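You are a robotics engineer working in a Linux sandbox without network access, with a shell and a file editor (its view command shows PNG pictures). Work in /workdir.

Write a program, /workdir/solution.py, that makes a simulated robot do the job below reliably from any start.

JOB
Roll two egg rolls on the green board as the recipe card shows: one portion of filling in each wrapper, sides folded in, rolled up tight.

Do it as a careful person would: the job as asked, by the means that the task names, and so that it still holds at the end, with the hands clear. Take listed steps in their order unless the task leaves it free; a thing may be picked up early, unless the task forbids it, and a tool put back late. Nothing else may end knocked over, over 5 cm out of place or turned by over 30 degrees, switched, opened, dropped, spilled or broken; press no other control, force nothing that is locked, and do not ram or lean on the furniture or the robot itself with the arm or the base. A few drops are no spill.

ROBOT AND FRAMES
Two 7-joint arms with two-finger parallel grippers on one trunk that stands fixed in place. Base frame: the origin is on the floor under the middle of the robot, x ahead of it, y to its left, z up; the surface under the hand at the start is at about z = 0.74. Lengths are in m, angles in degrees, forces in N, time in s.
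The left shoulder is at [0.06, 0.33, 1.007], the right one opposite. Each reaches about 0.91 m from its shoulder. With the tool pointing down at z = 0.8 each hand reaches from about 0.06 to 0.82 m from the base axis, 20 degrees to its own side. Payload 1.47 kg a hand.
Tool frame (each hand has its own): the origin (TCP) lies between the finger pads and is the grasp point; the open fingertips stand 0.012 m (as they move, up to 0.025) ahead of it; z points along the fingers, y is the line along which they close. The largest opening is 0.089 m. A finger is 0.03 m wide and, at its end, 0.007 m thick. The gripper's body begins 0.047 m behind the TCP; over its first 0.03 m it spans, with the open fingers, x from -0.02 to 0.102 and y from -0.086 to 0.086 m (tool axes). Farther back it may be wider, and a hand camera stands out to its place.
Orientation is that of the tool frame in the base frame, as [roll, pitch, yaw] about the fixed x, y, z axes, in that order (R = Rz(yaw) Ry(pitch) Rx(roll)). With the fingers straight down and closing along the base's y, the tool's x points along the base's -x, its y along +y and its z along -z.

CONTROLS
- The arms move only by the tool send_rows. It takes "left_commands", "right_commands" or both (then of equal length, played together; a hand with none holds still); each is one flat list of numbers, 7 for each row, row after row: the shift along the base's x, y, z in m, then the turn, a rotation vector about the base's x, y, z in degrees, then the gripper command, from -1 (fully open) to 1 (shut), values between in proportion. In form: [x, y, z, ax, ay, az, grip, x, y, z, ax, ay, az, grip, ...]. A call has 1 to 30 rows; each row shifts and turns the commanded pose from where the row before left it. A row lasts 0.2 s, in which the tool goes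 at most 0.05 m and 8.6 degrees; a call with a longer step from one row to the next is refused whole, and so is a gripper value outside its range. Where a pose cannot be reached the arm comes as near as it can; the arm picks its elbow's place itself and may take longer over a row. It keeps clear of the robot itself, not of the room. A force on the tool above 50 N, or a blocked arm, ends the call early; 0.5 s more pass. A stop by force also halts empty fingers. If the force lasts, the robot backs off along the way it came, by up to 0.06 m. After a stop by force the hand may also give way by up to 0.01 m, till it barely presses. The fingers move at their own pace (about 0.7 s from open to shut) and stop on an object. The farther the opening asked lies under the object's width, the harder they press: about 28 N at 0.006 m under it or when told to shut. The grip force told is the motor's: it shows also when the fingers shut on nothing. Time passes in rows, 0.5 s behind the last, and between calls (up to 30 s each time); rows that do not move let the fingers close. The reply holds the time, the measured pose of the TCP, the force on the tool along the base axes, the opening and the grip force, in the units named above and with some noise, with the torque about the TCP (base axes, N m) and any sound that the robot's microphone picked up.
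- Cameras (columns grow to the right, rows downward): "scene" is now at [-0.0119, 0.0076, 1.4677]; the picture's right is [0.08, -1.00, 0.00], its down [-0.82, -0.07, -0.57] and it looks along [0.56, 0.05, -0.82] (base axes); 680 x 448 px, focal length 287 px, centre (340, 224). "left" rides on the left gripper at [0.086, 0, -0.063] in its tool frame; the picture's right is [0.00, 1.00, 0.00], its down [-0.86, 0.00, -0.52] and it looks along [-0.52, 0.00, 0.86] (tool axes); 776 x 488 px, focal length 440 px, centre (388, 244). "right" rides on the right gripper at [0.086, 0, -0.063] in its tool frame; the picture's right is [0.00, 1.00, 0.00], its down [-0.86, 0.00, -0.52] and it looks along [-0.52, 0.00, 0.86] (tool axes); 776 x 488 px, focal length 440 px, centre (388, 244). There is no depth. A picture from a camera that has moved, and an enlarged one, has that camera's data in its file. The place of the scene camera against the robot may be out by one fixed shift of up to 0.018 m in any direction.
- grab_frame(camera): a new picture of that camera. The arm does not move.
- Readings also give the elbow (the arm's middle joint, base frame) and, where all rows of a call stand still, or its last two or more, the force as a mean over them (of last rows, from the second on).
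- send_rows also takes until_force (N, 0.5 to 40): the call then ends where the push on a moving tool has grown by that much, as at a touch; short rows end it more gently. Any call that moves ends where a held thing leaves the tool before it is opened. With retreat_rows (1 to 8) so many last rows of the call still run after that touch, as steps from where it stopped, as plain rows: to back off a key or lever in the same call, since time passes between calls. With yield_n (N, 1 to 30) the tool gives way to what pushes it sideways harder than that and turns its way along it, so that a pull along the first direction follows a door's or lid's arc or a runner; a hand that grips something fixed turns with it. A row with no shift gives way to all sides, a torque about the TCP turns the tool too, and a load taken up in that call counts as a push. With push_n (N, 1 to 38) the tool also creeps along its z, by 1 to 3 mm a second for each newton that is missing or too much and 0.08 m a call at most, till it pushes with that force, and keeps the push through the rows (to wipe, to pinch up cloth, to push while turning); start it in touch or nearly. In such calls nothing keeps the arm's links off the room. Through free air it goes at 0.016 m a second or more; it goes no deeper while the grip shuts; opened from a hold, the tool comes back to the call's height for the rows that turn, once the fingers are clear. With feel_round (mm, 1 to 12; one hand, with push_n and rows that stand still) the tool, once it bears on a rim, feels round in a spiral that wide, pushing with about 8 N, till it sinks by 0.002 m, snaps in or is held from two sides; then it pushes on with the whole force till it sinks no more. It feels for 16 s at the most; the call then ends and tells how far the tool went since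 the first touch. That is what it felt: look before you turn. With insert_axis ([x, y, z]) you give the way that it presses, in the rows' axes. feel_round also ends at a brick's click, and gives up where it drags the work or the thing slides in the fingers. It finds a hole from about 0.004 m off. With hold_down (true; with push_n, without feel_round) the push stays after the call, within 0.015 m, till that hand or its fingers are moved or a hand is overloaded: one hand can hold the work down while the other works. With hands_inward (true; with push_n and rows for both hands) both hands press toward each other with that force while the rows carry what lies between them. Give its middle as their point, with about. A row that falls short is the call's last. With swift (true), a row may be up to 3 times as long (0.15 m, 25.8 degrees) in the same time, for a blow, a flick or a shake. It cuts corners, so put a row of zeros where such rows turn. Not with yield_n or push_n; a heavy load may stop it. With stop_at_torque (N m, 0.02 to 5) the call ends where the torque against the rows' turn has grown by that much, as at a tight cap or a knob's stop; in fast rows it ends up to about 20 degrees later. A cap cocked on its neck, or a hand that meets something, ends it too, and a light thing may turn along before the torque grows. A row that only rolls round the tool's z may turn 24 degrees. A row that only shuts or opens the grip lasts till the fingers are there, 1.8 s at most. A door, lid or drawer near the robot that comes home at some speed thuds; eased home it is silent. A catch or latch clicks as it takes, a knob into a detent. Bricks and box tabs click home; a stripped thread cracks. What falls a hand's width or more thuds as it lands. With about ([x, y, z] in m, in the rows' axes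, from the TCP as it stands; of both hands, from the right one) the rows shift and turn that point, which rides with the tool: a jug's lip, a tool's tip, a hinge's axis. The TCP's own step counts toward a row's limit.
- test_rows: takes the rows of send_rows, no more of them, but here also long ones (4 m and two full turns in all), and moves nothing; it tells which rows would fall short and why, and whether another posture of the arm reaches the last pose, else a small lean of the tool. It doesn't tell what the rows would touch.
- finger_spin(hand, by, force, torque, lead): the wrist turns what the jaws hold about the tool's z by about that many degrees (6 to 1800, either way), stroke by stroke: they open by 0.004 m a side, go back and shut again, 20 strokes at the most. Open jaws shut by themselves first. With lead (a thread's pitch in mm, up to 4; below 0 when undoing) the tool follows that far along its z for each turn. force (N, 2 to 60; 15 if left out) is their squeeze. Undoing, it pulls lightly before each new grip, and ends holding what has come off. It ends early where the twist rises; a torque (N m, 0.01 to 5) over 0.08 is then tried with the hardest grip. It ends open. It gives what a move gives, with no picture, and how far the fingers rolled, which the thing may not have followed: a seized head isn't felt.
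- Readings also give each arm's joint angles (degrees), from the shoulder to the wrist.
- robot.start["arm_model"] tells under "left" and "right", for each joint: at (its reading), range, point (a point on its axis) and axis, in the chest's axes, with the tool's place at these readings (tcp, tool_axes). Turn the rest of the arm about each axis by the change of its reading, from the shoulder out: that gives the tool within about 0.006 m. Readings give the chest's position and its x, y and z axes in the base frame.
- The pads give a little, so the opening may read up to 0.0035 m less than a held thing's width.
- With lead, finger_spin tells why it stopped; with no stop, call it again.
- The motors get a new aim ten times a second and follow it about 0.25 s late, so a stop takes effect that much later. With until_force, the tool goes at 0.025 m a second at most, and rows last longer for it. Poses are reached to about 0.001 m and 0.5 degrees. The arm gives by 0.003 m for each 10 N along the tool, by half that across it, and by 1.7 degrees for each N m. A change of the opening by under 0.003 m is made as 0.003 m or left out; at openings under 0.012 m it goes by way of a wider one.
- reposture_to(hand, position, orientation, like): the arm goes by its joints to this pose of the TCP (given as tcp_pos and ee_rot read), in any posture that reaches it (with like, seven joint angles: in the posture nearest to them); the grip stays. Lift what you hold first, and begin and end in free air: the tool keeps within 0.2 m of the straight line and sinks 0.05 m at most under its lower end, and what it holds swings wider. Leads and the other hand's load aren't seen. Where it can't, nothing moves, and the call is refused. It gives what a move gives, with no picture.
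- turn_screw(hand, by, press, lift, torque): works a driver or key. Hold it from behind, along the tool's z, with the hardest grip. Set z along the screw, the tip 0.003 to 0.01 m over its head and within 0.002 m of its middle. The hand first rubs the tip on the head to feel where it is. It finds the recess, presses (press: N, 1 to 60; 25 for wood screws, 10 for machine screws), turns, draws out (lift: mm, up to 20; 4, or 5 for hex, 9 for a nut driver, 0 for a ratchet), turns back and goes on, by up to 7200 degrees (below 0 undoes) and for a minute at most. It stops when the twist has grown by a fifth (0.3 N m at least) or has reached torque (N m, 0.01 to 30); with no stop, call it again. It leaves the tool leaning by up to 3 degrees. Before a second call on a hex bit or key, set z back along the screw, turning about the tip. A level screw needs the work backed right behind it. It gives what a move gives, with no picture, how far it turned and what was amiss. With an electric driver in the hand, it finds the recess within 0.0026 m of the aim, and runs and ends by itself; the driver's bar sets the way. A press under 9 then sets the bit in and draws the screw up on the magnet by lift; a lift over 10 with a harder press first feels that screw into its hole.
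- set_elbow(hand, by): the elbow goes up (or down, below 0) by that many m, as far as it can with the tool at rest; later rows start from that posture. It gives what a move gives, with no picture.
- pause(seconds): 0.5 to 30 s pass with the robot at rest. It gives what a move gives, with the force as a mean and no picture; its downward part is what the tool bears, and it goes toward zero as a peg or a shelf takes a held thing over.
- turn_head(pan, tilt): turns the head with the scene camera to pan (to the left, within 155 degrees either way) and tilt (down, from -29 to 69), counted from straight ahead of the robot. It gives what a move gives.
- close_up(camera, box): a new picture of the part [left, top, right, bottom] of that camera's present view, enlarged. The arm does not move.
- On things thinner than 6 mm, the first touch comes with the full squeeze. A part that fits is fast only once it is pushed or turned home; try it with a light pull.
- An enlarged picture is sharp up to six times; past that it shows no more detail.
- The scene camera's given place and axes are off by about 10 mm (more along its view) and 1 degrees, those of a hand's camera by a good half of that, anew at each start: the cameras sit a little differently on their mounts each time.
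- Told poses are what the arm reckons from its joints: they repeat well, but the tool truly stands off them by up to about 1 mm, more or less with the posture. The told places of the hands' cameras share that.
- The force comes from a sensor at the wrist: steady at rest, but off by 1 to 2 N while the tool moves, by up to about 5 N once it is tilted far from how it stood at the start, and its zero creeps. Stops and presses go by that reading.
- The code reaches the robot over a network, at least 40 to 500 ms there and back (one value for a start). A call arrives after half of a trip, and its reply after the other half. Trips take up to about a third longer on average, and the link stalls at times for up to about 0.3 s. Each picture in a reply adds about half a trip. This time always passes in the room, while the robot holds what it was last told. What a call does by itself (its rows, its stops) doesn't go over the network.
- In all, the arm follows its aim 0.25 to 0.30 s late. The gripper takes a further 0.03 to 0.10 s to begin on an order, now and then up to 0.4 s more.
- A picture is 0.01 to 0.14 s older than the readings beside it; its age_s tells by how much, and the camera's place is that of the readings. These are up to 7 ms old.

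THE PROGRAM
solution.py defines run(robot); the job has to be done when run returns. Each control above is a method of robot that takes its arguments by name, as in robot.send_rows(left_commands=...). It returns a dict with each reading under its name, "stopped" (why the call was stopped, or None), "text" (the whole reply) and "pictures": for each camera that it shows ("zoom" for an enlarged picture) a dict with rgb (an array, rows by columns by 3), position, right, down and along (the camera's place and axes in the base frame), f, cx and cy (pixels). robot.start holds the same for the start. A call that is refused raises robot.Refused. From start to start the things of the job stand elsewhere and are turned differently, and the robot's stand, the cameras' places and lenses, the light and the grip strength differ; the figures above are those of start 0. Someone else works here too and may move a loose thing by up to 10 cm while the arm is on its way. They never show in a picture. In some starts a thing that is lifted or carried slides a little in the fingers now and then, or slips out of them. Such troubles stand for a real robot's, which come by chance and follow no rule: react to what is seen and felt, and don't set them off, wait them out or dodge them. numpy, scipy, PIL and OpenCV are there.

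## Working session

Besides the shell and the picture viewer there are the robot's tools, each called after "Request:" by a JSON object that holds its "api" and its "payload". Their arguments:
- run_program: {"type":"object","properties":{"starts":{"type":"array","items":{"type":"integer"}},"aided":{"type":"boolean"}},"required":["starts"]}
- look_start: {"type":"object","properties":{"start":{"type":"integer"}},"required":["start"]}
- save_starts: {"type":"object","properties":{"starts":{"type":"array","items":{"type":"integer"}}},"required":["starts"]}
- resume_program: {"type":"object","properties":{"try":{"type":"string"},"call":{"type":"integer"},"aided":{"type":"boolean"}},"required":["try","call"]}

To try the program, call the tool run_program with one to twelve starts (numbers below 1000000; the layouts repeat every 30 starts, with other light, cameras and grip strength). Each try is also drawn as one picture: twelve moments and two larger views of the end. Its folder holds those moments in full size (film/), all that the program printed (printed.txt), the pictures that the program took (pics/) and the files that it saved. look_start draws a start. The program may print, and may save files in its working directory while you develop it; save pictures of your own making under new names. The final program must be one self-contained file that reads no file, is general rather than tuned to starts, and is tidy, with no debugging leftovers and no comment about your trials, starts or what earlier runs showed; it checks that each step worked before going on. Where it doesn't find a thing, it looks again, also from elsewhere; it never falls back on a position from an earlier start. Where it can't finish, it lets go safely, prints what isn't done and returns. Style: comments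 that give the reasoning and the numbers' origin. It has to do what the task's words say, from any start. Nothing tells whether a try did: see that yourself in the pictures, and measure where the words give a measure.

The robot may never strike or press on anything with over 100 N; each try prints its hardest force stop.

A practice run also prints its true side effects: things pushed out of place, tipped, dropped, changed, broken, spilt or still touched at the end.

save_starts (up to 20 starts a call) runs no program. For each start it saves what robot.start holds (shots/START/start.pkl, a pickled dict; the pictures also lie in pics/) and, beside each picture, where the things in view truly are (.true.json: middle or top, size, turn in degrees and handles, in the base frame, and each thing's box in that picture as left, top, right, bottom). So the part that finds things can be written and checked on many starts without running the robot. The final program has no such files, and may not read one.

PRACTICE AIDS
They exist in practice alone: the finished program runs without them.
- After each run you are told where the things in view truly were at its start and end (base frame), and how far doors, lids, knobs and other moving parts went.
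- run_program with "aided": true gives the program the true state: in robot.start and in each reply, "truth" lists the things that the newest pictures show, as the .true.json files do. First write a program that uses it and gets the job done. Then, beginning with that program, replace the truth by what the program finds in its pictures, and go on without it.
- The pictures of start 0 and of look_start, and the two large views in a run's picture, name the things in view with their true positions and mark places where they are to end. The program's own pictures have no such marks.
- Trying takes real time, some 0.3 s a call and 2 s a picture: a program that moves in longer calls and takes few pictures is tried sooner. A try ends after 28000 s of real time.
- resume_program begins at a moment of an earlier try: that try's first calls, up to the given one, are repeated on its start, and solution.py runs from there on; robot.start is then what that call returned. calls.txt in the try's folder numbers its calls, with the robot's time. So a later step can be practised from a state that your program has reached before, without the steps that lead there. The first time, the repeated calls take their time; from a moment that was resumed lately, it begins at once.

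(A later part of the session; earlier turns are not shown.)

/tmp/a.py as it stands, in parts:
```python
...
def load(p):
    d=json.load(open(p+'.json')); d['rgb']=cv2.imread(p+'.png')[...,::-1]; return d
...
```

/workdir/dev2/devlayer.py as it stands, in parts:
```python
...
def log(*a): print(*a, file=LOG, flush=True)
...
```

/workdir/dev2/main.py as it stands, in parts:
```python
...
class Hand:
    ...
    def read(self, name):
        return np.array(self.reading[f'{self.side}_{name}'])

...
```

View /tmp/m.png

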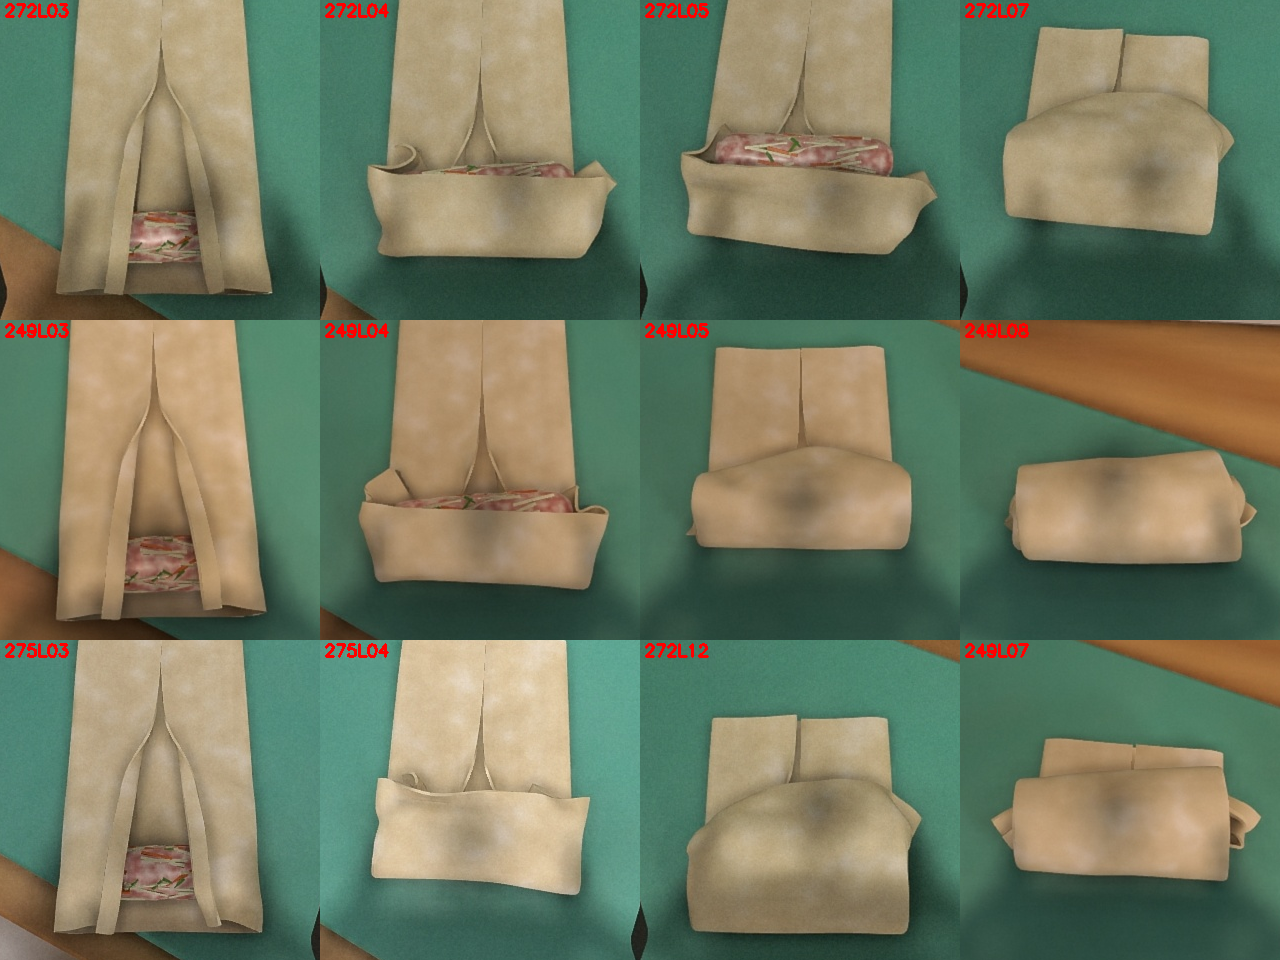

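View /workdir/runs/106_start250/film.png

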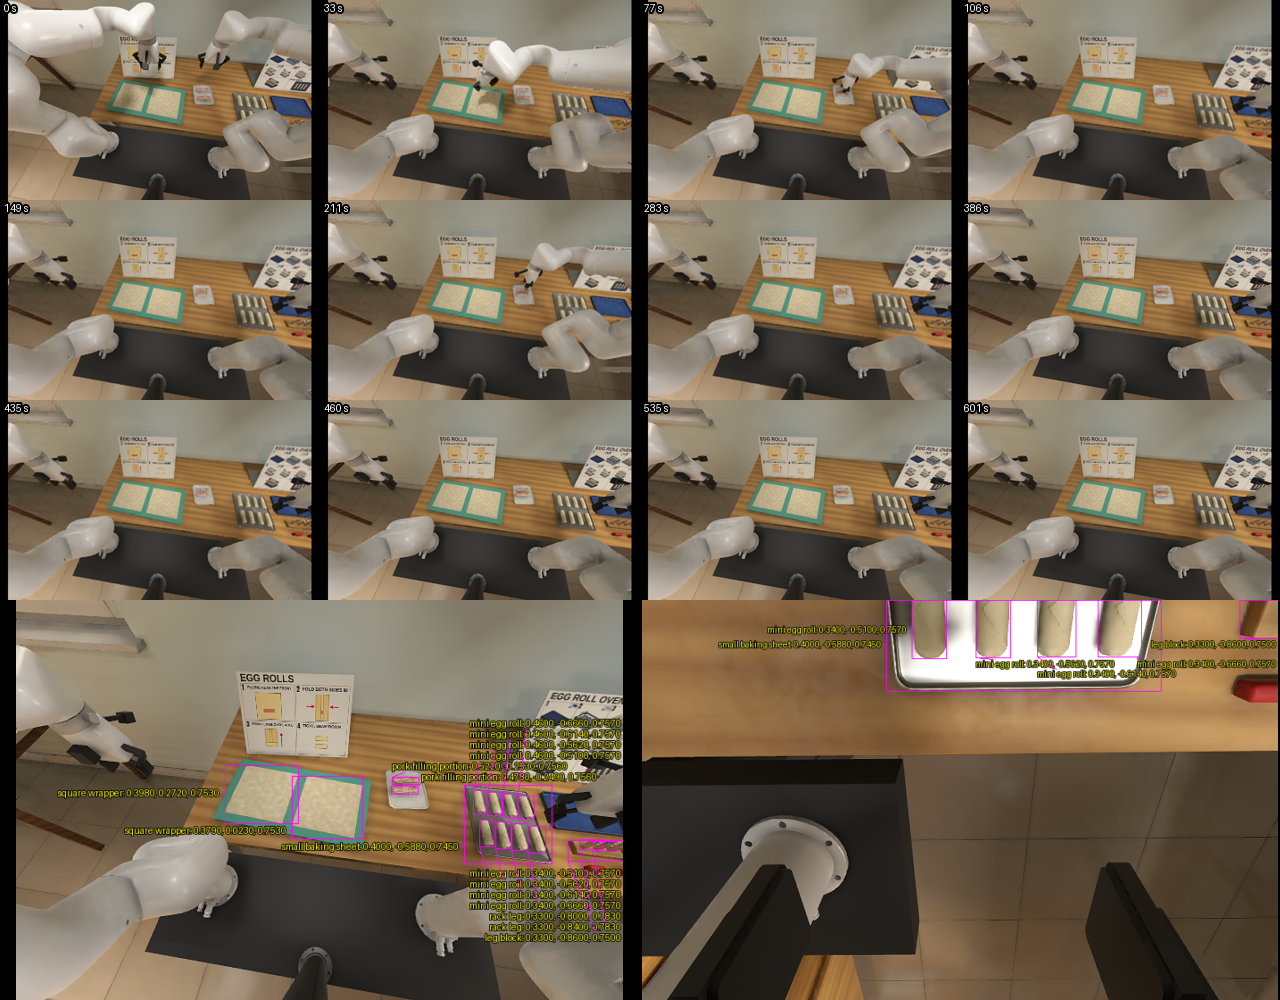

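```bash
cd /workdir; cat > dev2/first.py <<'E'
import re,glob,sys
import numpy as np
for f in sorted(sum([glob.glob(f'/workdir/runs/{r}_start*/log.txt') for r in sys.argv[1:]],[])):
    L=open(f).read().split('\n')
    last=None; st=[]; hand='?'; tuck=''
    for l in L:
        if l.startswith('free'): hand=l.split()[2][0]
        t=re.match(r'tuck #\d+ height=(\S+)',l)
        if t: tuck='%.0f'%(1000*float(t[1]))
        m=re.match(r'packet #(\d+) (\w+) at \[([-\d.]+), ([-\d.]+)\] yaw ([-\d.]+) L ([\d.]+) W ([\d.]+).*core \[([-\d.]+), ([-\d.]+)\] skew (\S+) tilt (\d+).*top ([\d.]+) open ([\d.]+)',l)
        if m:
            if st and last and float(last[6])>0.185:
                p=re.search(r'pink \[(\S+), (\S+)\]',last[0])
                print(f.split('/')[3][:3],f.split('/')[3][9:],last[2],'#'+last[1],hand,'yaw%4.0f'%float(last[5]),'tk',tuck,'core',last[8][2:],'e%+.0f'%(1000*(float(p[2])-0.012-float(last[8])) if p else 99),'t',last[11],'-> L',m[6][2:],'W',m[7][2:],'core',m[8][2:],'t',m[11],'PINK' if 'pink' in m[0] else '','z',' '.join('%.0f'%(1000*s[0]) for s in st),'N',' '.join('%.0f'%s[2] for s in st),'Fx',' '.join('%.0f'%s[1] for s in st),'s',' '.join('%.0f'%(1000*s[3]) for s in st))
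            last=m; st=[]
        s=re.match(r'stroke #\d+ tcp (\S+) z (\S+) F (\S+) (\S+) (\S+) .*side (\S+)',l)
        if s: st.append((float(s[2]),float(s[3]),float(s[5]) or 1,float(s[6])))
E
python3 dev2/first.py 089 099 106 | cut -c1-190; python3 - <<'E'
import json,glob
f=sorted(glob.glob('/workdir/shots/*/pics/*scene.true.json')+glob.glob('/workdir/shots/*/*scene.true.json'))[0]
for t in json.load(open(f)) if isinstance(json.load(open(f)),list) else json.load(open(f)).get('things',[]):
    if 'dish' in t['name']: print(t)
E
python3 - <<'E'
import cv2,numpy as np,glob
fs=sorted(glob.glob('/workdir/runs/106_start250/pics/*_right.png'))
print(fs[:9])
ims=[cv2.imread(f) for f in fs[4:6]]
cv2.imwrite('/tmp/m.png',np.hstack(ims))
E
```

```text
089 159 R03 #113 r yaw  -9 tk 2 core 028 e+1 t 2 -> L 152 W 118 core 027 t 179  z 25 26 24 14 15 N 11 11 12 13 14 Fx -2 -1 -0 -2 -3 s -12 -10 -14 -4 3
089 159 L03 #208 r yaw  14 tk 2 core 027 e+0 t 1 -> L 162 W 120 core 031 t 148  z 25 25 22 16 18 N 11 11 10 14 15 Fx -2 -1 0 -4 -2 s -8 -8 6 -5 2
089 182 R03 #112 l yaw   0 tk 3 core 028 e+0 t 2 -> L 152 W 119 core 025 t 179  z 25 26 25 14 15 N 12 11 12 12 15 Fx -3 -2 0 -3 -4 s 9 -4 1 13 -1
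089 182 L03 #237 l yaw  29 tk 4 core 025 e-0 t 2 -> L 162 W 119 core 03 t 172  z 25 26 22 15 16 N 10 12 10 10 15 Fx -2 -1 1 -3 -5 s 3 -15 7 4 1
089 185 R03 #112 l yaw  -3 tk 3 core 027 e+1 t 2 -> L 153 W 118 core 025 t 178  z 25 27 26 15 15 N 12 10 11 14 14 Fx -3 -2 1 -5 -5 s 6 -19 -11 15 -3
089 185 L03 #203 l yaw  27 tk 4 core 028 e+1 t 3 -> L 152 W 117 core 026 t 177  z 25 27 26 15 16 N 12 12 12 13 18 Fx -4 -2 -0 -4 -6 s 3 0 8 4 3
089 193 R03 #102 l yaw   9 tk 3 core 027 e+0 t 6 -> L 157 W 121 core 029 t 172  z 25 26 23 16 15 N 11 11 11 12 12 Fx -2 -1 0 -2 -2 s 11 7 12 17 -4
089 193 L03 #193 l yaw  38 tk 4 core 028 e+0 t 3 -> L 156 W 123 core 024 t 163  z 24 25 23 15 15 N 12 14 17 10 10 Fx -2 -0 -4 -4 -4 s 5 3 17 3 3
089 194 R03 #114 l yaw   2 tk 8 core 028 e+2 t 7 -> L 154 W 115 core 023 t 170  z 25 26 24 14 14 N 14 11 11 16 16 Fx -4 -2 1 -6 -6 s 6 0 20 -0 -0
089 194 L03 #206 r yaw  30 tk 4 core 029 e+1 t 3 -> L 156 W 119 core 025 t 178  z 26 27 21 17 17 N 10 14 8 13 12 Fx -2 -3 1 -1 -2 s -6 -26 0 6 6
089 212 R03 #114 l yaw   1 tk 3 core 03 e+1 t 2 -> L 154 W 115 core 023 t 176  z 25 26 24 16 16 N 12 13 11 14 13 Fx -2 -3 0 -2 -3 s 7 1 8 6 -6
089 212 L03 #204 l yaw  31 tk 8 core 024 e+2 t 1 -> L 159 W 110 core 022 t 156  z 25 26 26 15 16 N 10 13 10 16 13 Fx -1 -4 1 -5 -3 s 5 8 14 9 2
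089 223 R03 #105 l yaw  10 tk 4 core 027 e+0 t 3 -> L 149 W 116 core 025 t 178  z 25 26 27 14 15 N 11 11 15 10 15 Fx -3 -2 -1 -2 -5 s 10 7 3 15 4
089 223 L03 #293 l yaw  39 tk 4 core 029 e+0 t 2 -> L 153 W 116 core 026 t 174  z 25 26 26 14 14 N 10 14 14 11 13 Fx -2 -1 1 -3 -5 s 7 -14 10 2 2
089 224 R03 #137 l yaw   2 tk 4 core 026 e+1 t 3 -> L 158 W 123 core 031 t 154  z 25 25 22 15 17 N 10 10 10 16 16 Fx -3 0 -0 -5 -4 s 5 2 4 4 1
089 224 L03 #229 r yaw  25 tk 3 core 029 e-1 t 2 -> L 155 W 118 core 025 t 177  z 25 27 24 16 16 N 10 14 12 14 13 Fx -2 -2 1 -2 -1 s -8 -35 -20 5 9
089 240 R03 #111 l yaw  -7 tk 4 core 028 e+0 t 6 -> L 157 W 122 core 029 t 164  z 26 27 24 16 17 N 10 11 10 12 15 Fx -3 -1 0 -4 -5 s 7 2 4 4 -1
089 240 L03 #215 r yaw  14 tk 3 core 014 e-1 t 4 -> L 159 W 118 core 028 t 165  z 25 26 23 14 14 N 10 11 10 14 12 Fx -3 -1 0 -5 -5 s -13 -5 -9 -7 -2
089 241 R03 #112 l yaw  -6 tk 3 core 025 e-1 t 1 -> L 163 W 118 core 032 t 166  z 24 26 22 16 16 N 11 12 9 12 13 Fx -3 -4 2 -2 -3 s 7 -16 -10 12 -2
089 241 L03 #217 l yaw  24 tk 3 core 028 e-1 t 1 -> L 155 W 128 core 025 t 170  z 25 26 22 17 16 N 11 11 5 14 12 Fx -2 -0 0 -3 -2 s 7 6 30 1 -1
089 242 R03 #112 l yaw   2 tk 3 core 028 e+2 t 1 -> L 157 W 118 core 026 t 179  z 25 26 23 16 16 N 11 13 9 14 14 Fx -2 -3 1 -2 -4 s 5 -8 7 9 -1
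089 242 L03 #204 l yaw  29 tk 7 core 027 e+3 t 3 -> L 156 W 115 core 024 t 177  z 25 26 22 16 16 N 9 11 8 12 13 Fx -2 -2 0 -2 -2 s 6 -1 -2 4 -3
089 243 R03 #111 l yaw  -8 tk 3 core 027 e+1 t 1 -> L 154 W 118 core 024 t 179  z 25 25 25 15 15 N 10 13 11 14 13 Fx -3 -2 1 -3 -5 s 8 -5 -7 12 -4
089 243 L03 #203 l yaw  22 tk 3 core 027 e+2 t 2 -> L 153 W 115 core 024 t 178  z 25 26 24 15 15 N 12 12 10 14 14 Fx -2 -1 1 -2 -4 s 5 6 22 0 -4
099 244 R03 #126 l yaw  -1 tk 3 core 028 e+1 t 4 -> L 154 W 116 core 025 t 178  z 25 26 25 16 16 N 14 12 11 15 15 Fx -3 -2 0 -3 -4 s 5 -11 -11 2 -5
099 244 L03 #219 l yaw  14 tk 3 core 028 e+0 t 3 -> L 153 W 120 core 027 t 177  z 25 26 26 14 15 N 16 12 11 14 13 Fx -4 -2 0 -5 -6 s 9 -1 18 2 -15
099 245 R03 #122 l yaw  -2 tk 3 core 026 e-1 t 2 -> L 158 W 128 core 029 t 149  z 25 26 21 15 17 N 10 11 7 14 14 Fx -2 -1 -1 -4 -4 s 8 3 9 -1 -5
099 245 L03 #214 l yaw  27 tk 3 core 024 e-1 t 1 -> L 155 W 119 core 026 t 171  z 25 26 23 15 16 N 10 11 12 12 14 Fx -2 -1 -1 -2 -5 s 3 1 8 9 -8
099 246 R03 #123 l yaw  -2 tk 3 core 029 e+0 t 2 -> L 153 W 114 core 026 t 179  z 25 26 27 15 15 N 13 12 12 11 12 Fx -3 -2 -1 -3 -5 s 5 -19 2 13 -4
099 246 L03 #244 r yaw  14 tk 3 core 027 e+1 t 2 -> L 154 W 114 core 027 t 176  z 25 26 25 14 14 N 10 13 12 14 14 Fx -3 -2 1 -5 -6 s -12 -30 1 -2 -2
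099 248 R03 #106 l yaw   6 tk 3 core 03 e-1 t 2 -> L 152 W 120 core 024 t 177  z 24 25 23 15 15 N 10 12 11 14 14 Fx -2 -2 0 -2 -3 s 12 -11 2 12 -4
099 248 L03 #198 r yaw  15 tk 3 core 03 e+0 t 5 -> L 154 W 115 core 027 t 176  z 25 27 25 14 14 N 16 12 10 15 12 Fx -4 -2 1 -5 -5 s -8 -20 10 -1 -2
099 249 R03 #129 r yaw -10 tk 3 core 03 e-3 t 3 -> L 157 W 119 core 029 t 175  z 24 27 25 15 14 N 16 10 14 11 16 Fx -3 -1 1 -2 -6 s -9 -6 -13 0 -1
099 249 L03 #223 r yaw  17 tk 3 core 028 e-1 t 2 -> L 156 W 113 core 028 t 173  z 25 26 27 16 16 N 14 12 11 13 14 Fx -4 -2 1 -3 -6 s -9 -9 -1 -8 1
099 250 R03 #107 l yaw  -6 tk 4 core 028 e+2 t 3 -> L 152 W 119 core 024 t 179  z 25 26 26 15 16 N 11 11 9 14 15 Fx -2 -2 0 -3 -5 s 9 -11 15 8 -2
099 250 L03 #292 r yaw  23 tk 3 core 025 e-0 t 1 -> L 165 W 121 core 031 t 178 PINK z 25 26 24 15 17 N 10 12 9 15 15 Fx -2 -1 2 -5 -4 s -8 -19 4 -9 1
099 251 R03 #102 l yaw   5 tk 3 core 026 e-1 t 1 -> L 160 W 119 core 031 t 161  z 24 26 25 16 18 N 13 13 13 14 14 Fx -3 -0 0 -5 -3 s 9 17 19 -1 -12
099 251 L03 #207 r yaw  10 tk 3 core 028 e-1 t 3 -> L 162 W 121 core 031 t 157  z 25 26 23 14 14 N 11 12 12 15 14 Fx -3 -2 2 -5 -5 s -11 -6 -3 -14 -4
099 252 R03 #109 l yaw  -0 tk 3 core 029 e+1 t 2 -> L 153 W 122 core 028 t 176  z 25 26 24 15 15 N 11 13 12 14 13 Fx -2 -2 1 -2 -4 s 11 5 6 6 -6
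099 252 L03 #215 r yaw   4 tk 3 core 026 e+1 t 3 -> L 159 W 120 core 029 t 161  z 25 26 21 15 16 N 11 12 10 13 14 Fx -2 -1 1 -5 -4 s -13 -7 -8 -1 4
099 253 R03 #106 l yaw   8 tk 3 core 024 e-0 t 1 -> L 159 W 120 core 031 t 155  z 25 26 22 15 16 N 10 12 9 11 16 Fx -2 -1 0 -4 -5 s 7 -15 -10 -2 -6
099 253 L03 #200 r yaw  36 tk 2 core 014 e-1 t 2 -> L 160 W 117 core 031 t 161  z 25 26 22 15 16 N 11 12 10 14 16 Fx -2 -1 1 -4 -5 s -11 -4 -8 -2 7
099 254 R03 #116 l yaw   2 tk 5 core 029 e+1 t 2 -> L 154 W 120 core 025 t 178  z 24 26 24 15 15 N 14 14 14 15 14 Fx -3 -3 -1 -4 -5 s 8 -2 22 10 -5
099 254 L03 #210 r yaw  33 tk 4 core 027 e+2 t 2 -> L 160 W 120 core 03 t 177  z 26 27 24 16 16 N 12 12 11 14 14 Fx -2 -2 1 -3 -2 s -3 -23 -6 -5 5
099 270 R03 #126 l yaw  -6 tk 3 core 028 e+1 t 2 -> L 157 W 118 core 027 t 176  z 25 26 24 16 16 N 16 12 10 14 13 Fx -3 -2 0 -3 -2 s 5 -13 1 14 0
099 270 L03 #220 r yaw  15 tk 3 core 027 e+0 t 2 -> L 153 W 119 core 027 t 175  z 25 26 26 15 15 N 10 12 14 13 15 Fx -3 -2 -1 -4 -5 s -6 -9 13 4 8
099 277 R03 #119 l yaw  -1 tk 3 core 028 e+0 t 3 -> L 153 W 118 core 022 t 170  z 24 26 26 15 15 N 10 11 11 15 14 Fx -2 -1 2 -4 -3 s 6 -3 14 10 2
099 277 L03 #263 r yaw  13 tk 4 core 026 e+1 t 1 -> L 157 W 118 core 026 t 162  z 26 27 24 17 18 N 11 10 10 15 13 Fx -3 0 -0 -4 -3 s -9 -1 0 -6 5
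106 182 R03 #118 l yaw  -0 tk 3 core 028 e+0 t 4 -> L 152 W 116 core 024 t 172  z 25 26 25 15 15 N 12 12 10 15 15 Fx -3 -2 1 -6 -6 s 9 0 16 6 6
106 182 L03 #207 l yaw  30 tk 5 core 027 e+0 t 2 -> L 156 W 117 core 026 t 178  z 25 26 25 15 15 N 10 10 13 14 14 Fx -2 -2 -2 -4 -3 s 6 5 17 -1 -5
106 223 R03 #135 l yaw   9 tk 3 core 03 e+1 t 4 -> L 153 W 116 core 026 t 179  z 25 26 26 14 15 N 10 12 11 12 16 Fx -2 -2 1 -4 -6 s 8 -5 15 6 -6
106 223 L03 #227 r yaw  37 tk 3 core 03 e-3 t 4 -> L 160 W 122 core 033 t 155  z 25 27 23 16 17 N 12 13 10 15 15 Fx -4 -2 1 -5 -3 s -7 -8 -3 -4 6
106 246 R03 #119 l yaw  -0 tk 3 core 029 e+1 t 2 -> L 156 W 126 core 028 t 164  z 25 26 22 17 16 N 12 14 12 12 13 Fx -3 -2 -1 -2 -2 s 10 10 24 -3 0
106 246 L03 #213 r yaw  14 tk 3 core 029 e+0 t 5 -> L 152 W 118 core 025 t 178  z 25 26 26 15 15 N 10 12 14 13 13 Fx -2 -2 0 -3 -3 s -11 -12 -15 -4 2
106 249 R03 #125 r yaw -10 tk 3 core 026 e-1 t 1 -> L 157 W 119 core 029 t 179  z 25 26 25 14 15 N 18 12 11 14 16 Fx -3 0 2 -3 -5 s -11 -1 -1 -8 -8
106 249 L03 #217 r yaw  19 tk 2 core 026 e+0 t 2 -> L 165 W 132 core 032 t 159 PINK z 25 26 20 16 16 N 12 12 7 13 12 Fx -3 -2 1 -1 -1 s -10 -18 -26 7 2
106 271 R03 #122 l yaw  -5 tk 3 core 028 e+0 t 2 -> L 154 W 116 core 026 t 177  z 25 27 26 15 16 N 11 13 11 14 13 Fx -3 -2 0 -5 -4 s 8 -12 8 17 2
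106 271 L03 #212 l yaw  25 tk 3 core 026 e+0 t 2 -> L 156 W 126 core 031 t 169  z 25 26 26 14 15 N 10 13 15 13 14 Fx -2 -2 -2 -3 -5 s 6 -7 19 13 5
106 272 R03 #133 l yaw   0 tk 2 core 027 e-1 t 4 -> L 153 W 112 core 028 t 176  z 25 26 24 14 14 N 10 11 13 10 15 Fx -2 -1 0 -2 -5 s 7 5 13 12 -8
106 272 L03 #223 l yaw  31 tk 3 core 028 e-1 t 6 -> L 162 W 133 core 036 t 142  z 24 25 23 15 17 N 11 11 14 14 14 Fx -3 -0 -2 -4 -2 s 6 2 20 17 8
106 273 R03 #124 l yaw  -7 tk 3 core 027 e+1 t 2 -> L 156 W 117 core 026 t 173  z 24 26 24 15 15 N 10 12 10 13 13 Fx -3 -2 -1 -4 -6 s 4 2 13 8 2
106 273 L03 #214 l yaw  22 tk 4 core 026 e+1 t 1 -> L 161 W 123 core 028 t 156  z 25 26 22 16 17 N 12 10 10 14 16 Fx -2 -1 -0 -5 -4 s 2 -0 9 2 -12
106 274 R03 #117 l yaw  -6 tk 3 core 029 e+2 t 2 -> L 160 W 122 core 029 t 162  z 25 26 21 16 16 N 11 13 7 14 14 Fx -2 -2 1 -5 -5 s 8 -5 -1 1 1
106 274 L03 #227 l yaw  12 tk 4 core 028 e+2 t 3 -> L 152 W 116 core 024 t 178  z 25 26 26 15 16 N 14 13 12 16 13 Fx -3 -3 1 -3 -3 s 4 -7 6 1 -6
106 275 R03 #116 l yaw  -3 tk 3 core 029 e+1 t 1 -> L 153 W 118 core 024 t 175  z 25 26 24 16 16 N 11 11 9 11 14 Fx -2 -3 1 -1 -2 s 6 -14 -10 5 -4
106 275 L03 #206 l yaw  26 tk 4 core 028 e+1 t 3 -> L 154 W 116 core 027 t 167  z 25 26 24 17 17 N 12 11 12 13 12 Fx -3 -2 -0 -2 -2 s 4 -13 22 -3 -5
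106 276 R03 #131 l yaw  -0 tk 4 core 028 e+0 t 2 -> L 153 W 119 core 025 t 177  z 25 27 26 14 15 N 15 11 10 14 14 Fx -4 -1 1 -4 -5 s 11 -6 17 9 4
106 276 L03 #223 r yaw  14 tk 3 core 028 e-2 t 2 -> L 155 W 115 core 03 t 178  z 25 27 25 15 16 N 10 12 14 11 15 Fx -3 -1 0 -2 -4 s -9 -7 -3 1 -0
106 277 R03 #104 l yaw  -2 tk 2 core 028 e+1 t 2 -> L 154 W 116 core 024 t 177  z 24 26 22 16 16 N 10 12 8 14 13 Fx -2 -2 0 -4 -4 s 5 -16 8 7 -4
106 277 L03 #195 r yaw  11 tk 4 core 028 e+0 t 1 -> L 154 W 114 core 026 t 177  z 26 27 27 15 16 N 10 12 12 14 14 Fx -3 -2 2 -4 -5 s -10 -27 -12 -1 4
{'name': 'square filling dish', 'centre': [0.577, -0.236, 0.746], 'size': [0.14, 0.17, 0.012], 'yaw': -67.0, 'tilt': 0, 'foot_top_z': [0.74, 0.752], 'box': [402, 177, 462, 226]}
['/workdir/runs/106_start250/pics/000_right.png', '/workdir/runs/106_start250/pics/016_right.png', '/workdir/runs/106_start250/pics/019_right.png', '/workdir/runs/106_start250/pics/021_right.png', '/workdir/runs/106_start250/pics/029_right.png', '/workdir/runs/106_start250/pics/044_right.png', '/workdir/runs/106_start250/pics/060_right.png', '/workdir/runs/106_start250/pics/075_right.png', '/workdir/runs/106_start250/pics/089_right.png']
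```

View /tmp/m.png

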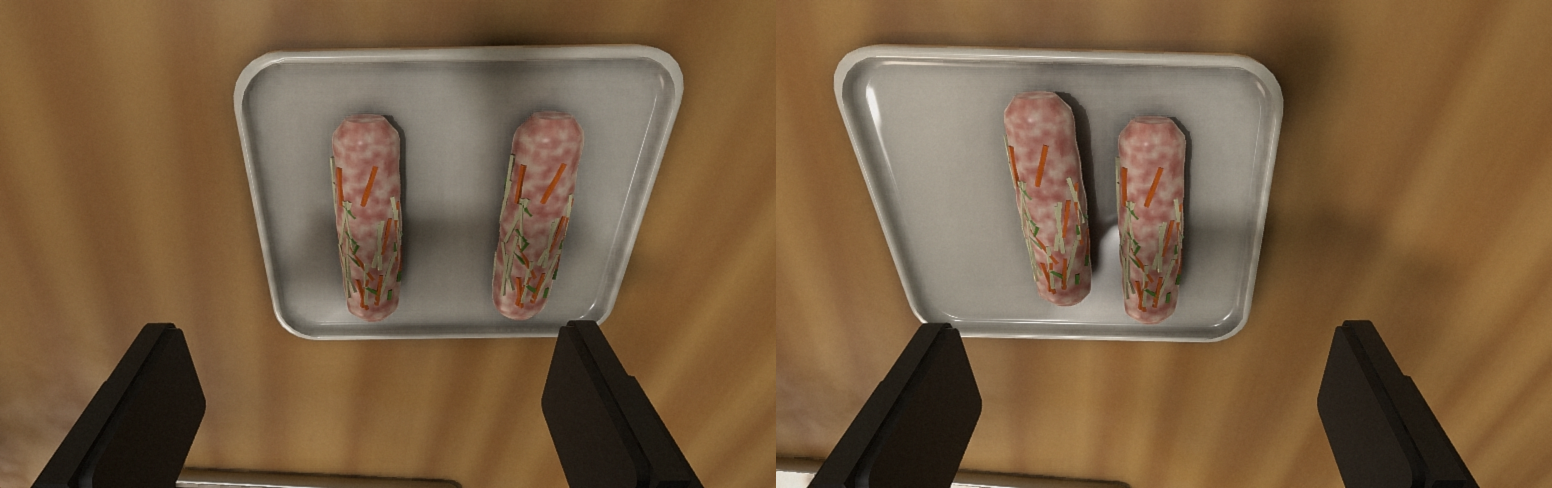

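```bash
cd /workdir/dev2; sed -n 1,420p main.py
```

```text
"""Roll two egg rolls on the green board, by the four steps of the recipe card.

1. A filling is laid across each wrapper, near its front edge.
2. Each side of the wrapper is pinched up and folded to the middle, and the folds are pressed flat.
3. The hand is laid nearly level on the front of the packet and rolls it away from the robot, as a
   plank rolls a log, stroke by stroke.
4. Short strokes go on till the seam lies underneath.

A hand camera looks after every step, and what it shows decides the next. Lengths are in m, angles
in degrees, forces in N.
"""
import itertools
import re

import cv2
import numpy as np
from scipy.optimize import least_squares
from scipy.spatial.transform import Rotation

UP = np.array([0.0, 0.0, 1.0])

# Sizes of the things. Two square wrappers lie side by side, evenly about the board's middle.
TABLE_Z = 0.74
BOARD_HALF = np.array([0.14, 0.265])
BOARD_THICK = 0.012
BOARD_Z = TABLE_Z + BOARD_THICK
DISH_Z = TABLE_Z + 0.005
SHEET = 0.215
SHEET_THICK = 0.002
SHEET_PITCH = 0.25
FILLING_HEIGHT = 0.023                      # it is 0.095 long and 0.029 wide

# Sizes that follow from them.
FRONT_GAP = 0.0265                          # front edge to filling's middle: a lip of 0.012 to tuck under
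FOLDED_HALF = 0.055                         # sides that meet in the middle halve the wrapper's width
ROLL_RADIUS = 0.019                         # the filling's mean radius and three layers of wrapper
CLOSED = 0.063                              # a roll is 0.05 to 0.06 across, so what is longer has a tail
STATIONS = np.arange(-0.09, 0.091, 0.01)    # where along a wrapper its sides are measured

# The robot.
WIDEST = 0.0888
FINGER_HALF = 0.015
CAMERA_IN_TOOL = np.array([0.086, 0.0, -0.063])
CAMERA_AXES = np.array([[0.0, 1.0, 0.0], [-0.86, 0.0, -0.52], [-0.52, 0.0, 0.86]])   # right, down, along
REACH = 0.68                                # level distance from the shoulder, fingers down, with some to spare
NEAREST_X = 0.29                            # any nearer, and a level hand's wrist comes up against the trunk
WRIST_BEHIND = 0.24                         # from the fingertips back to the wrist's joints
CLEAR_Z = BOARD_Z + 0.085                   # the tallest thing on the board, a standing flap, is 0.06 high
PARKED_POSTURE = [0, -45, -30, 140, -20, 80, -20]
LEVEL_POSTURE = [67, 10, 5, 145, -95, 70, 150]

# Fingers that come off soft dough also end a call with these words, though nothing was lost.
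LET_GO = 'left the tool'


class GiveUp(Exception):
    """A step failed and there is no safe way to go on with it."""


# ---------------------------------------------------------------- geometry

def attitude(angles):
    """Tool orientation for (yaw, pitch, roll). All zero is fingers down; pitch -90 is fingers ahead."""
    return Rotation.from_euler('ZYX', angles, degrees=True).as_matrix() @ np.diag([1.0, -1.0, -1.0])


def tip_ahead(opening):
    """How far the fingertips stand ahead of the TCP: they swing on links, from 0.012 (open) to 0.025."""
    sideways = 0.0355 - (WIDEST - opening) / 2
    return np.sqrt(0.055 ** 2 - sideways ** 2) - 0.030


def tcp_for(point, angles, opening, offset=0.0):
    """TCP that puts the middle of the fingertips (or a point offset along tool x) at point."""
    return point - attitude(angles) @ [offset, 0.0, tip_ahead(opening)]


def nearest_turn(angle, to, period):
    """The angle, give or take whole periods, that lies nearest to another."""
    return to + (angle - to + period / 2) % period - period / 2


def slope(x, y):
    """Median slope over all pairs, which ears and notches in an outline do not sway."""
    i, j = np.triu_indices(len(x), 1)
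    return np.median((y[j] - y[i]) / (x[j] - x[i]))


class Frame:
    """A place and a heading: u runs the way of rolling, v to its left."""

    def __init__(self, origin, yaw):
        self.origin, self.yaw = np.array(origin, float), float(yaw)
        self.u = np.array([np.cos(np.radians(yaw)), np.sin(np.radians(yaw)), 0.0])
        self.v = np.cross(UP, self.u)

    def at(self, u=0.0, v=0.0, z=0.0):
        return self.origin + np.multiply.outer(u, self.u) + np.multiply.outer(v, self.v) + z * UP

    def local(self, points):
        return (points - self.origin) @ np.stack([self.u, self.v], 1)

    def moved(self, u=0.0, v=0.0, turn=0.0, z=0.0):
        return Frame(self.at(u, v, z), self.yaw + turn)

    def carried(self, old, new):
        """This frame, had it gone along with one that went from old to new."""
        return new.moved(*old.local(self.origin), self.yaw - old.yaw, self.origin[2] - old.origin[2])

    def gap_to(self, other):
        return np.linalg.norm(self.local(other.origin))


HEAD_PLAN = Frame([0.52, 0.05, BOARD_Z], 0)   # the middle of all that the hands can reach


# ---------------------------------------------------------------- seeing

def morph(mask, operation, size):
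    disc = cv2.getStructuringElement(cv2.MORPH_ELLIPSE, (size, size))
    return cv2.morphologyEx(mask.astype(np.uint8), operation, disc) > 0


def blobs(mask, least):
    """The connected parts of mask that have at least so many cells, largest first."""
    _, labels, stats, _ = cv2.connectedComponentsWithStats(mask.astype(np.uint8))
    areas = stats[1:, cv2.CC_STAT_AREA]
    return [labels == i + 1 for i in np.argsort(-areas) if areas[i] >= least]


def hull(mask):
    """Mask of the convex hull round all but the specks of mask."""
    inside, parts = np.zeros(mask.shape, np.uint8), blobs(mask, 400)
    if parts:
        cells = np.argwhere(np.any(parts, axis=0))[:, ::-1]
        cv2.fillConvexPoly(inside, cv2.convexHull(cells.astype(np.int32)), 1)
    return inside > 0


class View:
    """A picture with its camera; mount is the camera's shift and turn off its told pose."""

    def __init__(self, picture, mount=np.zeros(6)):
        self.picture = picture
        told = np.array([picture['right'], picture['down'], picture['along']]).T
        self.eye = np.array(picture['position']) + told @ mount[:3]
        self.axes = told @ Rotation.from_rotvec(mount[3:]).as_matrix()
        self.focal, self.centre = picture['f'], np.array([picture['cx'], picture['cy']]) - 0.5

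    def shift(self, old, new):
        """Take the camera along with a frame that goes from old to new."""
        self.eye = Frame(self.eye, 0).carried(old, new).origin
        self.axes = Rotation.from_euler('z', new.yaw - old.yaw, degrees=True).as_matrix() @ self.axes

    def pixels(self, points):
        local = (points - self.eye) @ self.axes
        return self.centre + self.focal * local[..., :2] / np.maximum(local[..., 2:], 1e-3)

    def ground(self, pixels, z):
        """Where the pixels' rays meet the level z."""
        rays = np.c_[(pixels - self.centre) / self.focal, np.ones(len(pixels))] @ self.axes.T
        return self.eye + rays * (z - self.eye[2]) / rays[:, 2:]


class Plan:
    """A view redrawn from above on the level of a frame, in cells of 1 mm: rows along u, columns along v."""

    def __init__(self, view, frame, half):
        self.frame, self.half = frame, np.array(half)
        self.u, self.v = np.meshgrid(*[np.arange(-h, h, 0.001) for h in half], indexing='ij')
        pixels = view.pixels(frame.at(self.u, self.v)).astype(np.float32)
        rgb = cv2.remap(np.array(view.picture['rgb'], np.float32), pixels, None, cv2.INTER_LINEAR)
        red, green, blue = np.log(cv2.GaussianBlur(rgb, (0, 0), 0.8) + 4).transpose(2, 0, 1)
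        # Colour ratios hold in light and shade. ln(R/G) and ln(G/B) are about 0.1 and 0.2 on a wrapper,
        # 0.3 and 0.5 on the table's wood; ln(R/G) is -0.5 on the board.
        self.hue = np.dstack([red - green, green - blue])
        self.board = (red - green < -0.2) & (green - blue > -0.15)
        self.wood = red - blue > 0.6
        # The fingers are nearly black, as is all outside the picture.
        self.lit = green > np.log(48)
        # Pink: red over green, less the yellowness that wrapper and wood have too.
        self.pink = red - green - 0.6 * (green - blue)

    def metres(self, cells):
        return np.asarray(cells) * 0.001 - self.half

    def rectangle(self, mask):
        """Frame (u along the short side, heading ahead) and sides of the least box round mask."""
        corners = self.metres(cv2.boxPoints(cv2.minAreaRect(np.argwhere(mask).astype(np.float32))))
        sides = sorted([corners[1] - corners[0], corners[2] - corners[1]], key=np.linalg.norm)
        turn = nearest_turn(np.degrees(np.arctan2(sides[0][1], sides[0][0])), 0, 180)
        return self.frame.moved(*corners.mean(0), turn), np.linalg.norm(sides, axis=1)

    def dough(self):
        """Mask of the wrapper nearest the plan's middle, or None. Even rolled up it covers 5000 cells."""
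        over_board = hull(self.board)
        pieces = blobs(morph(over_board & self.lit & ~self.board, cv2.MORPH_OPEN, 5), 3000)
        if not pieces:
            return None
        piece = min(pieces, key=lambda piece: np.hypot(self.u[piece].mean(), self.v[piece].mean()))
        # What hangs over the board's edge is told from the wood by the hue of the rest.
        alike = np.linalg.norm(self.hue - np.median(self.hue[piece], axis=0), axis=2) < 0.13
        grown = blobs(piece | morph(piece | (alike & self.lit & ~over_board), cv2.MORPH_OPEN, 7), 3000)
        return max(grown, key=lambda blob: (blob & piece).sum())

    def pink_mask(self):
        """Cells that are pinker than what lies around them (a filling: by 0.1 to 0.3), and by how much."""
        smooth = cv2.GaussianBlur(np.where(self.lit, np.maximum(self.pink, -0.05), 0), (0, 0), 1.5)
        levels = np.clip((smooth + 0.1) * 500, 0, 255).astype(np.uint8)
        # A median over three times the filling's width gives the ground, whatever the colour cast.
        excess = (levels.astype(float) - cv2.medianBlur(levels, 91)) / 500
        # Closing bridges the shreds of green and white in the meat.
        return morph((excess > 0.07) & self.lit, cv2.MORPH_CLOSE, 11), excess

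    def fillings(self):
        """Frames of all pink things of a filling's size, v along their length."""
        mask, excess = self.pink_mask()
        found = []
        for blob in blobs(morph(mask, cv2.MORPH_OPEN, 5), 1000):
            frame, (width, length) = self.rectangle(blob)
            if 0.018 < width < 0.045 and 0.075 < length < 0.115 and np.percentile(excess[blob], 85) > 0.12:
                found.append(frame)
        return found


def sheet_outline(view, guess):
    """First fit of a flat wrapper near guess and the pixels where it borders on the board, or None."""
    plan = Plan(view, guess.moved(z=SHEET_THICK / 2), (0.2, 0.2))
    sheet = plan.dough()
    # The picture may cut a part off, and a camera that sits 0.05 off along its view errs by 40 % in area.
    if sheet is None or not 0.5 < sheet.sum() * 1e-6 / SHEET ** 2 < 1.5:
        return None
    frame, _ = plan.rectangle(sheet)
    border = (sheet & morph(plan.board, cv2.MORPH_DILATE, 3)) | (plan.board & morph(sheet, cv2.MORPH_DILATE, 3))
    pixels = view.pixels(plan.frame.at(*plan.metres(np.argwhere(border)[::4]).T))
    return Frame(frame.at(z=-SHEET_THICK / 2), nearest_turn(frame.yaw, guess.yaw, 90)), pixels


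def fit_square(views, outlines, start, mount=None):
    """Fit the wrapper's square to its outline in some views, and the camera's mount if none is given.

    Returns the frame, the mount and the typical miss.
    """
    # A hand camera sits off by some 5 mm, twice that along its view, and by 0.01 rad.
    spread = np.array([0.005, 0.005, 0.01, 0.01, 0.01, 0.01])

    def unpack(x):
        return start.moved(x[0], x[1], 100 * x[2]), x[3:] if mount is None else mount

    def misses(x):
        frame, camera = unpack(x)
        points = [View(view.picture, camera).ground(pixels, BOARD_Z + SHEET_THICK / 2)
                  for view, pixels in zip(views, outlines)]
        return np.abs(frame.local(np.vstack(points))).max(1) - SHEET / 2

    def costs(x):
        # Neighbouring pixels err alike, so all together count as 60 readings good to 1 mm. Far
        # misses count less.
        off = misses(x) / 0.001
        return np.r_[off / (1 + off ** 2) ** 0.25 * np.sqrt(60 / len(off)), unpack(x)[1] / spread]

    best = least_squares(costs, np.zeros(9 if mount is None else 3), x_scale=0.01).x
    return (*unpack(best), np.percentile(np.abs(misses(best)), 75))


def side_gaps(view, sheet, side):
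    """The wrapper's frame, and how far out from its middle line one side (1 left, -1 right) lies at STATIONS.

    Folding drags the wrapper about, so the frame is taken anew from the far edge and the other side.
    """
    plan = Plan(view, sheet.moved(z=SHEET_THICK), (0.2, 0.2))
    mask = plan.dough()
    if mask is None:
        raise GiveUp('the wrapper is out of sight')
    u, v = plan.metres(np.argwhere(mask)).T
    this, other = [np.array([np.max(way * v[np.abs(u - a) < 0.003], initial=0) for a in STATIONS])
                   for way in (side, -side)]
    other_is_flat = np.median(other) > 0.085
    middle = side * ((SHEET / 2 if other_is_flat else FOLDED_HALF) - other)
    turn = slope(STATIONS, middle)
    shift = np.median(middle - turn * STATIONS)
    far = np.median([np.max(u[np.abs(v - shift - b) < 0.003], initial=0) for b in (-0.03, 0, 0.03)])
    return sheet.moved(far - SHEET / 2, shift, np.degrees(turn)), this - side * (shift + turn * STATIONS)


class Packet:
    """A folded or part-rolled wrapper as seen from above, found from a guess at its frame and length.

    frame: at the middle of its near end, heading along it. length: from there to the far edge.
    width: across the filling. tail_off: v of the far edge's middle. pink: (u, v) of bare filling.
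    """

    def __init__(self, view, frame, length):
        # Each pass redraws the view square to the heading that the last one found.
        for _ in range(3):
            # The outline that counts is that of the roll, at about the filling's middle height.
            plan = Plan(view, frame.moved(u=length / 2, z=0.015), (0.2, 0.16))
            mask = plan.dough()
            if mask is None:
                raise GiveUp('the wrapper is out of sight')
            cells = np.argwhere(mask)
            u, v = plan.metres(cells).T
            if view.pixels(plan.frame.at(u, v))[:, 1].max() > len(view.picture['rgb']) - 4:
                raise GiveUp('the wrapper is partly out of sight')
            head = v[u < np.percentile(u, 0.5) + 0.05]
            middle = (head.min() + head.max()) / 2
            # The ends of the roll are ragged, so near and far edge are taken from the middle 0.07.
            columns = np.unique(cells[np.abs(v - middle) < 0.035, 1])[::2]
            if len(columns) < 20:
                raise GiveUp('the wrapper is out of shape')
            first = mask[:, columns].argmax(0)
            last = len(mask) - 1 - mask[::-1, columns].argmax(0)
            # A long packet shows its heading best by its centre line, a short one by its near edge.
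            rows = np.arange(int(np.median(first)) + 10, int(np.median(last)) - 10, 2)
            if len(rows) > 80:
                turn = slope(rows, np.array([np.flatnonzero(mask[row]).mean() for row in rows]))
            else:
                turn = -slope(columns, first)
            near, far = np.median([first, last], axis=1) * 0.001 - plan.half[0]
            # The far edge lies on the board, so it is sighted down to that level.
            edge = view.ground(view.pixels(plan.frame.at(far, middle))[None], BOARD_Z + 2 * SHEET_THICK)[0]
            frame = plan.frame.moved(near, middle, np.degrees(np.arctan(turn)), z=-0.015)
            length = frame.local(edge)[0]
        self.frame, self.length = frame, length
        self.width = head.max() - head.min()
        self.tail_off = np.mean(v[u > far - 0.02]) - middle
        spots = blobs(plan.pink_mask()[0] & mask, 400)
        self.pink = frame.local(plan.frame.at(*plan.metres(np.argwhere(spots[0])).T)) if spots else None

    @property
    def core(self):
        """u of the filling's middle. Its far face shows at first; later it is a radius from the near end."""
        if self.pink is not None:
            return np.percentile(self.pink[:, 0], 95) - 0.012
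        return 0.028 if self.length > 0.135 else 0.024

    def corners(self):
        return [self.frame.at(u, v) for u in (0, self.length) for v in (-self.width / 2, self.width / 2)]


# ---------------------------------------------------------------- moving

class Hand:
    """One arm with its camera."""

    def __init__(self, robot, side):
        self.robot, self.side, self.reading = robot, side, robot.start
        self.sign = 1 if side == 'left' else -1
        self.shoulder = np.array(robot.start['chest position']) + robot.start['arm_model'][side]['point'][0]
        # The last joint is at mid range at yaw 0, which the left hand nears from below and the
        # right from above.
        self.angles = np.array([nearest_turn(self.read('ee_rot')[2], -180 * self.sign, 360), 0.0, 0.0])
        self.opening = WIDEST
        self.mount = np.zeros(6)
        self.parked = self.level = False

    def read(self, name):
        return np.array(self.reading[f'{self.side}_{name}'])

    @property
    def pos(self):
        return self.read('tcp_pos')

    @property
    def rot(self):
        return Rotation.from_euler('xyz', self.read('ee_rot'), degrees=True).as_matrix()

    @property
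    def tip(self):
        return self.pos + self.rot[:, 2] * tip_ahead(self.read('width'))

    @property
    def height(self):
        """How high over the board the lower corners of the fingertips stand, with the hand level."""
        return (self.tip - FINGER_HALF * self.rot[:, 0])[2] - BOARD_Z

    def reaches(self, point):
        return 0.2 < np.linalg.norm((point - self.shoulder)[:2]) < REACH

    def turn_to(self, angles):
        return np.degrees(Rotation.from_matrix(attitude(angles) @ self.rot.T).magnitude())

    def send(self, steps, **options):
        """Play steps (shift, turn, opening); returns why they were stopped, or None."""
        self.parked = False
        rows = [[*shift, *turn, np.clip(1 - 2 * opening / WIDEST, -1, 1)] for shift, turn, opening in steps]
        self.opening = steps[-1][2]
        for first in range(0, len(rows), 30):
            commands = np.ravel(rows[first:first + 30]).tolist()
            try:
                self.reading = self.robot.send_rows(**{f'{self.side}_commands': commands}, **options)
            except self.robot.Refused as refusal:
                raise GiveUp(f'the {self.side} arm refused a move: {refusal}') from None
            if self.reading['stopped']:
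                return self.reading['stopped']
        return None

    def steps_through(self, poses, start=None):
        """Steps through poses (TCP, angles, opening), from start or else the present pose."""
        steps = []
        pos, rot = (self.pos, self.rot) if start is None else (start[0], attitude(start[1]))
        for target, angles, opening in poses:
            turn = Rotation.from_matrix(attitude(angles) @ rot.T).as_rotvec(degrees=True)
            steps.append((target - pos, turn, opening))
            pos, rot = target, attitude(angles)
        return steps

    def follow(self, route):
        """Go along the legs (TCP, angles, opening, metres a row) that route() gives; a stop asks it anew."""
        for _ in range(5):
            turned = Rotation.from_matrix(self.rot @ attitude((0, 0, 0))).as_euler('ZYX', degrees=True)
            turned[0] = nearest_turn(turned[0], self.angles[0], 360)
            self.angles = turned
            poses = [(self.pos, turned, self.opening)]
            for *end, step in route():
                start = poses[-1]
                # A row may turn by 8.6 degrees, and the fingers go 0.025 in its time.
                count = int(max(np.linalg.norm(end[0] - start[0]) / step, np.linalg.norm(end[1] - start[1]) / 7.5,
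                                abs(end[2] - start[2]) / 0.015)) + 1
                # Later legs begin with a row at rest, which keeps the lagging arm from cutting corners.
```

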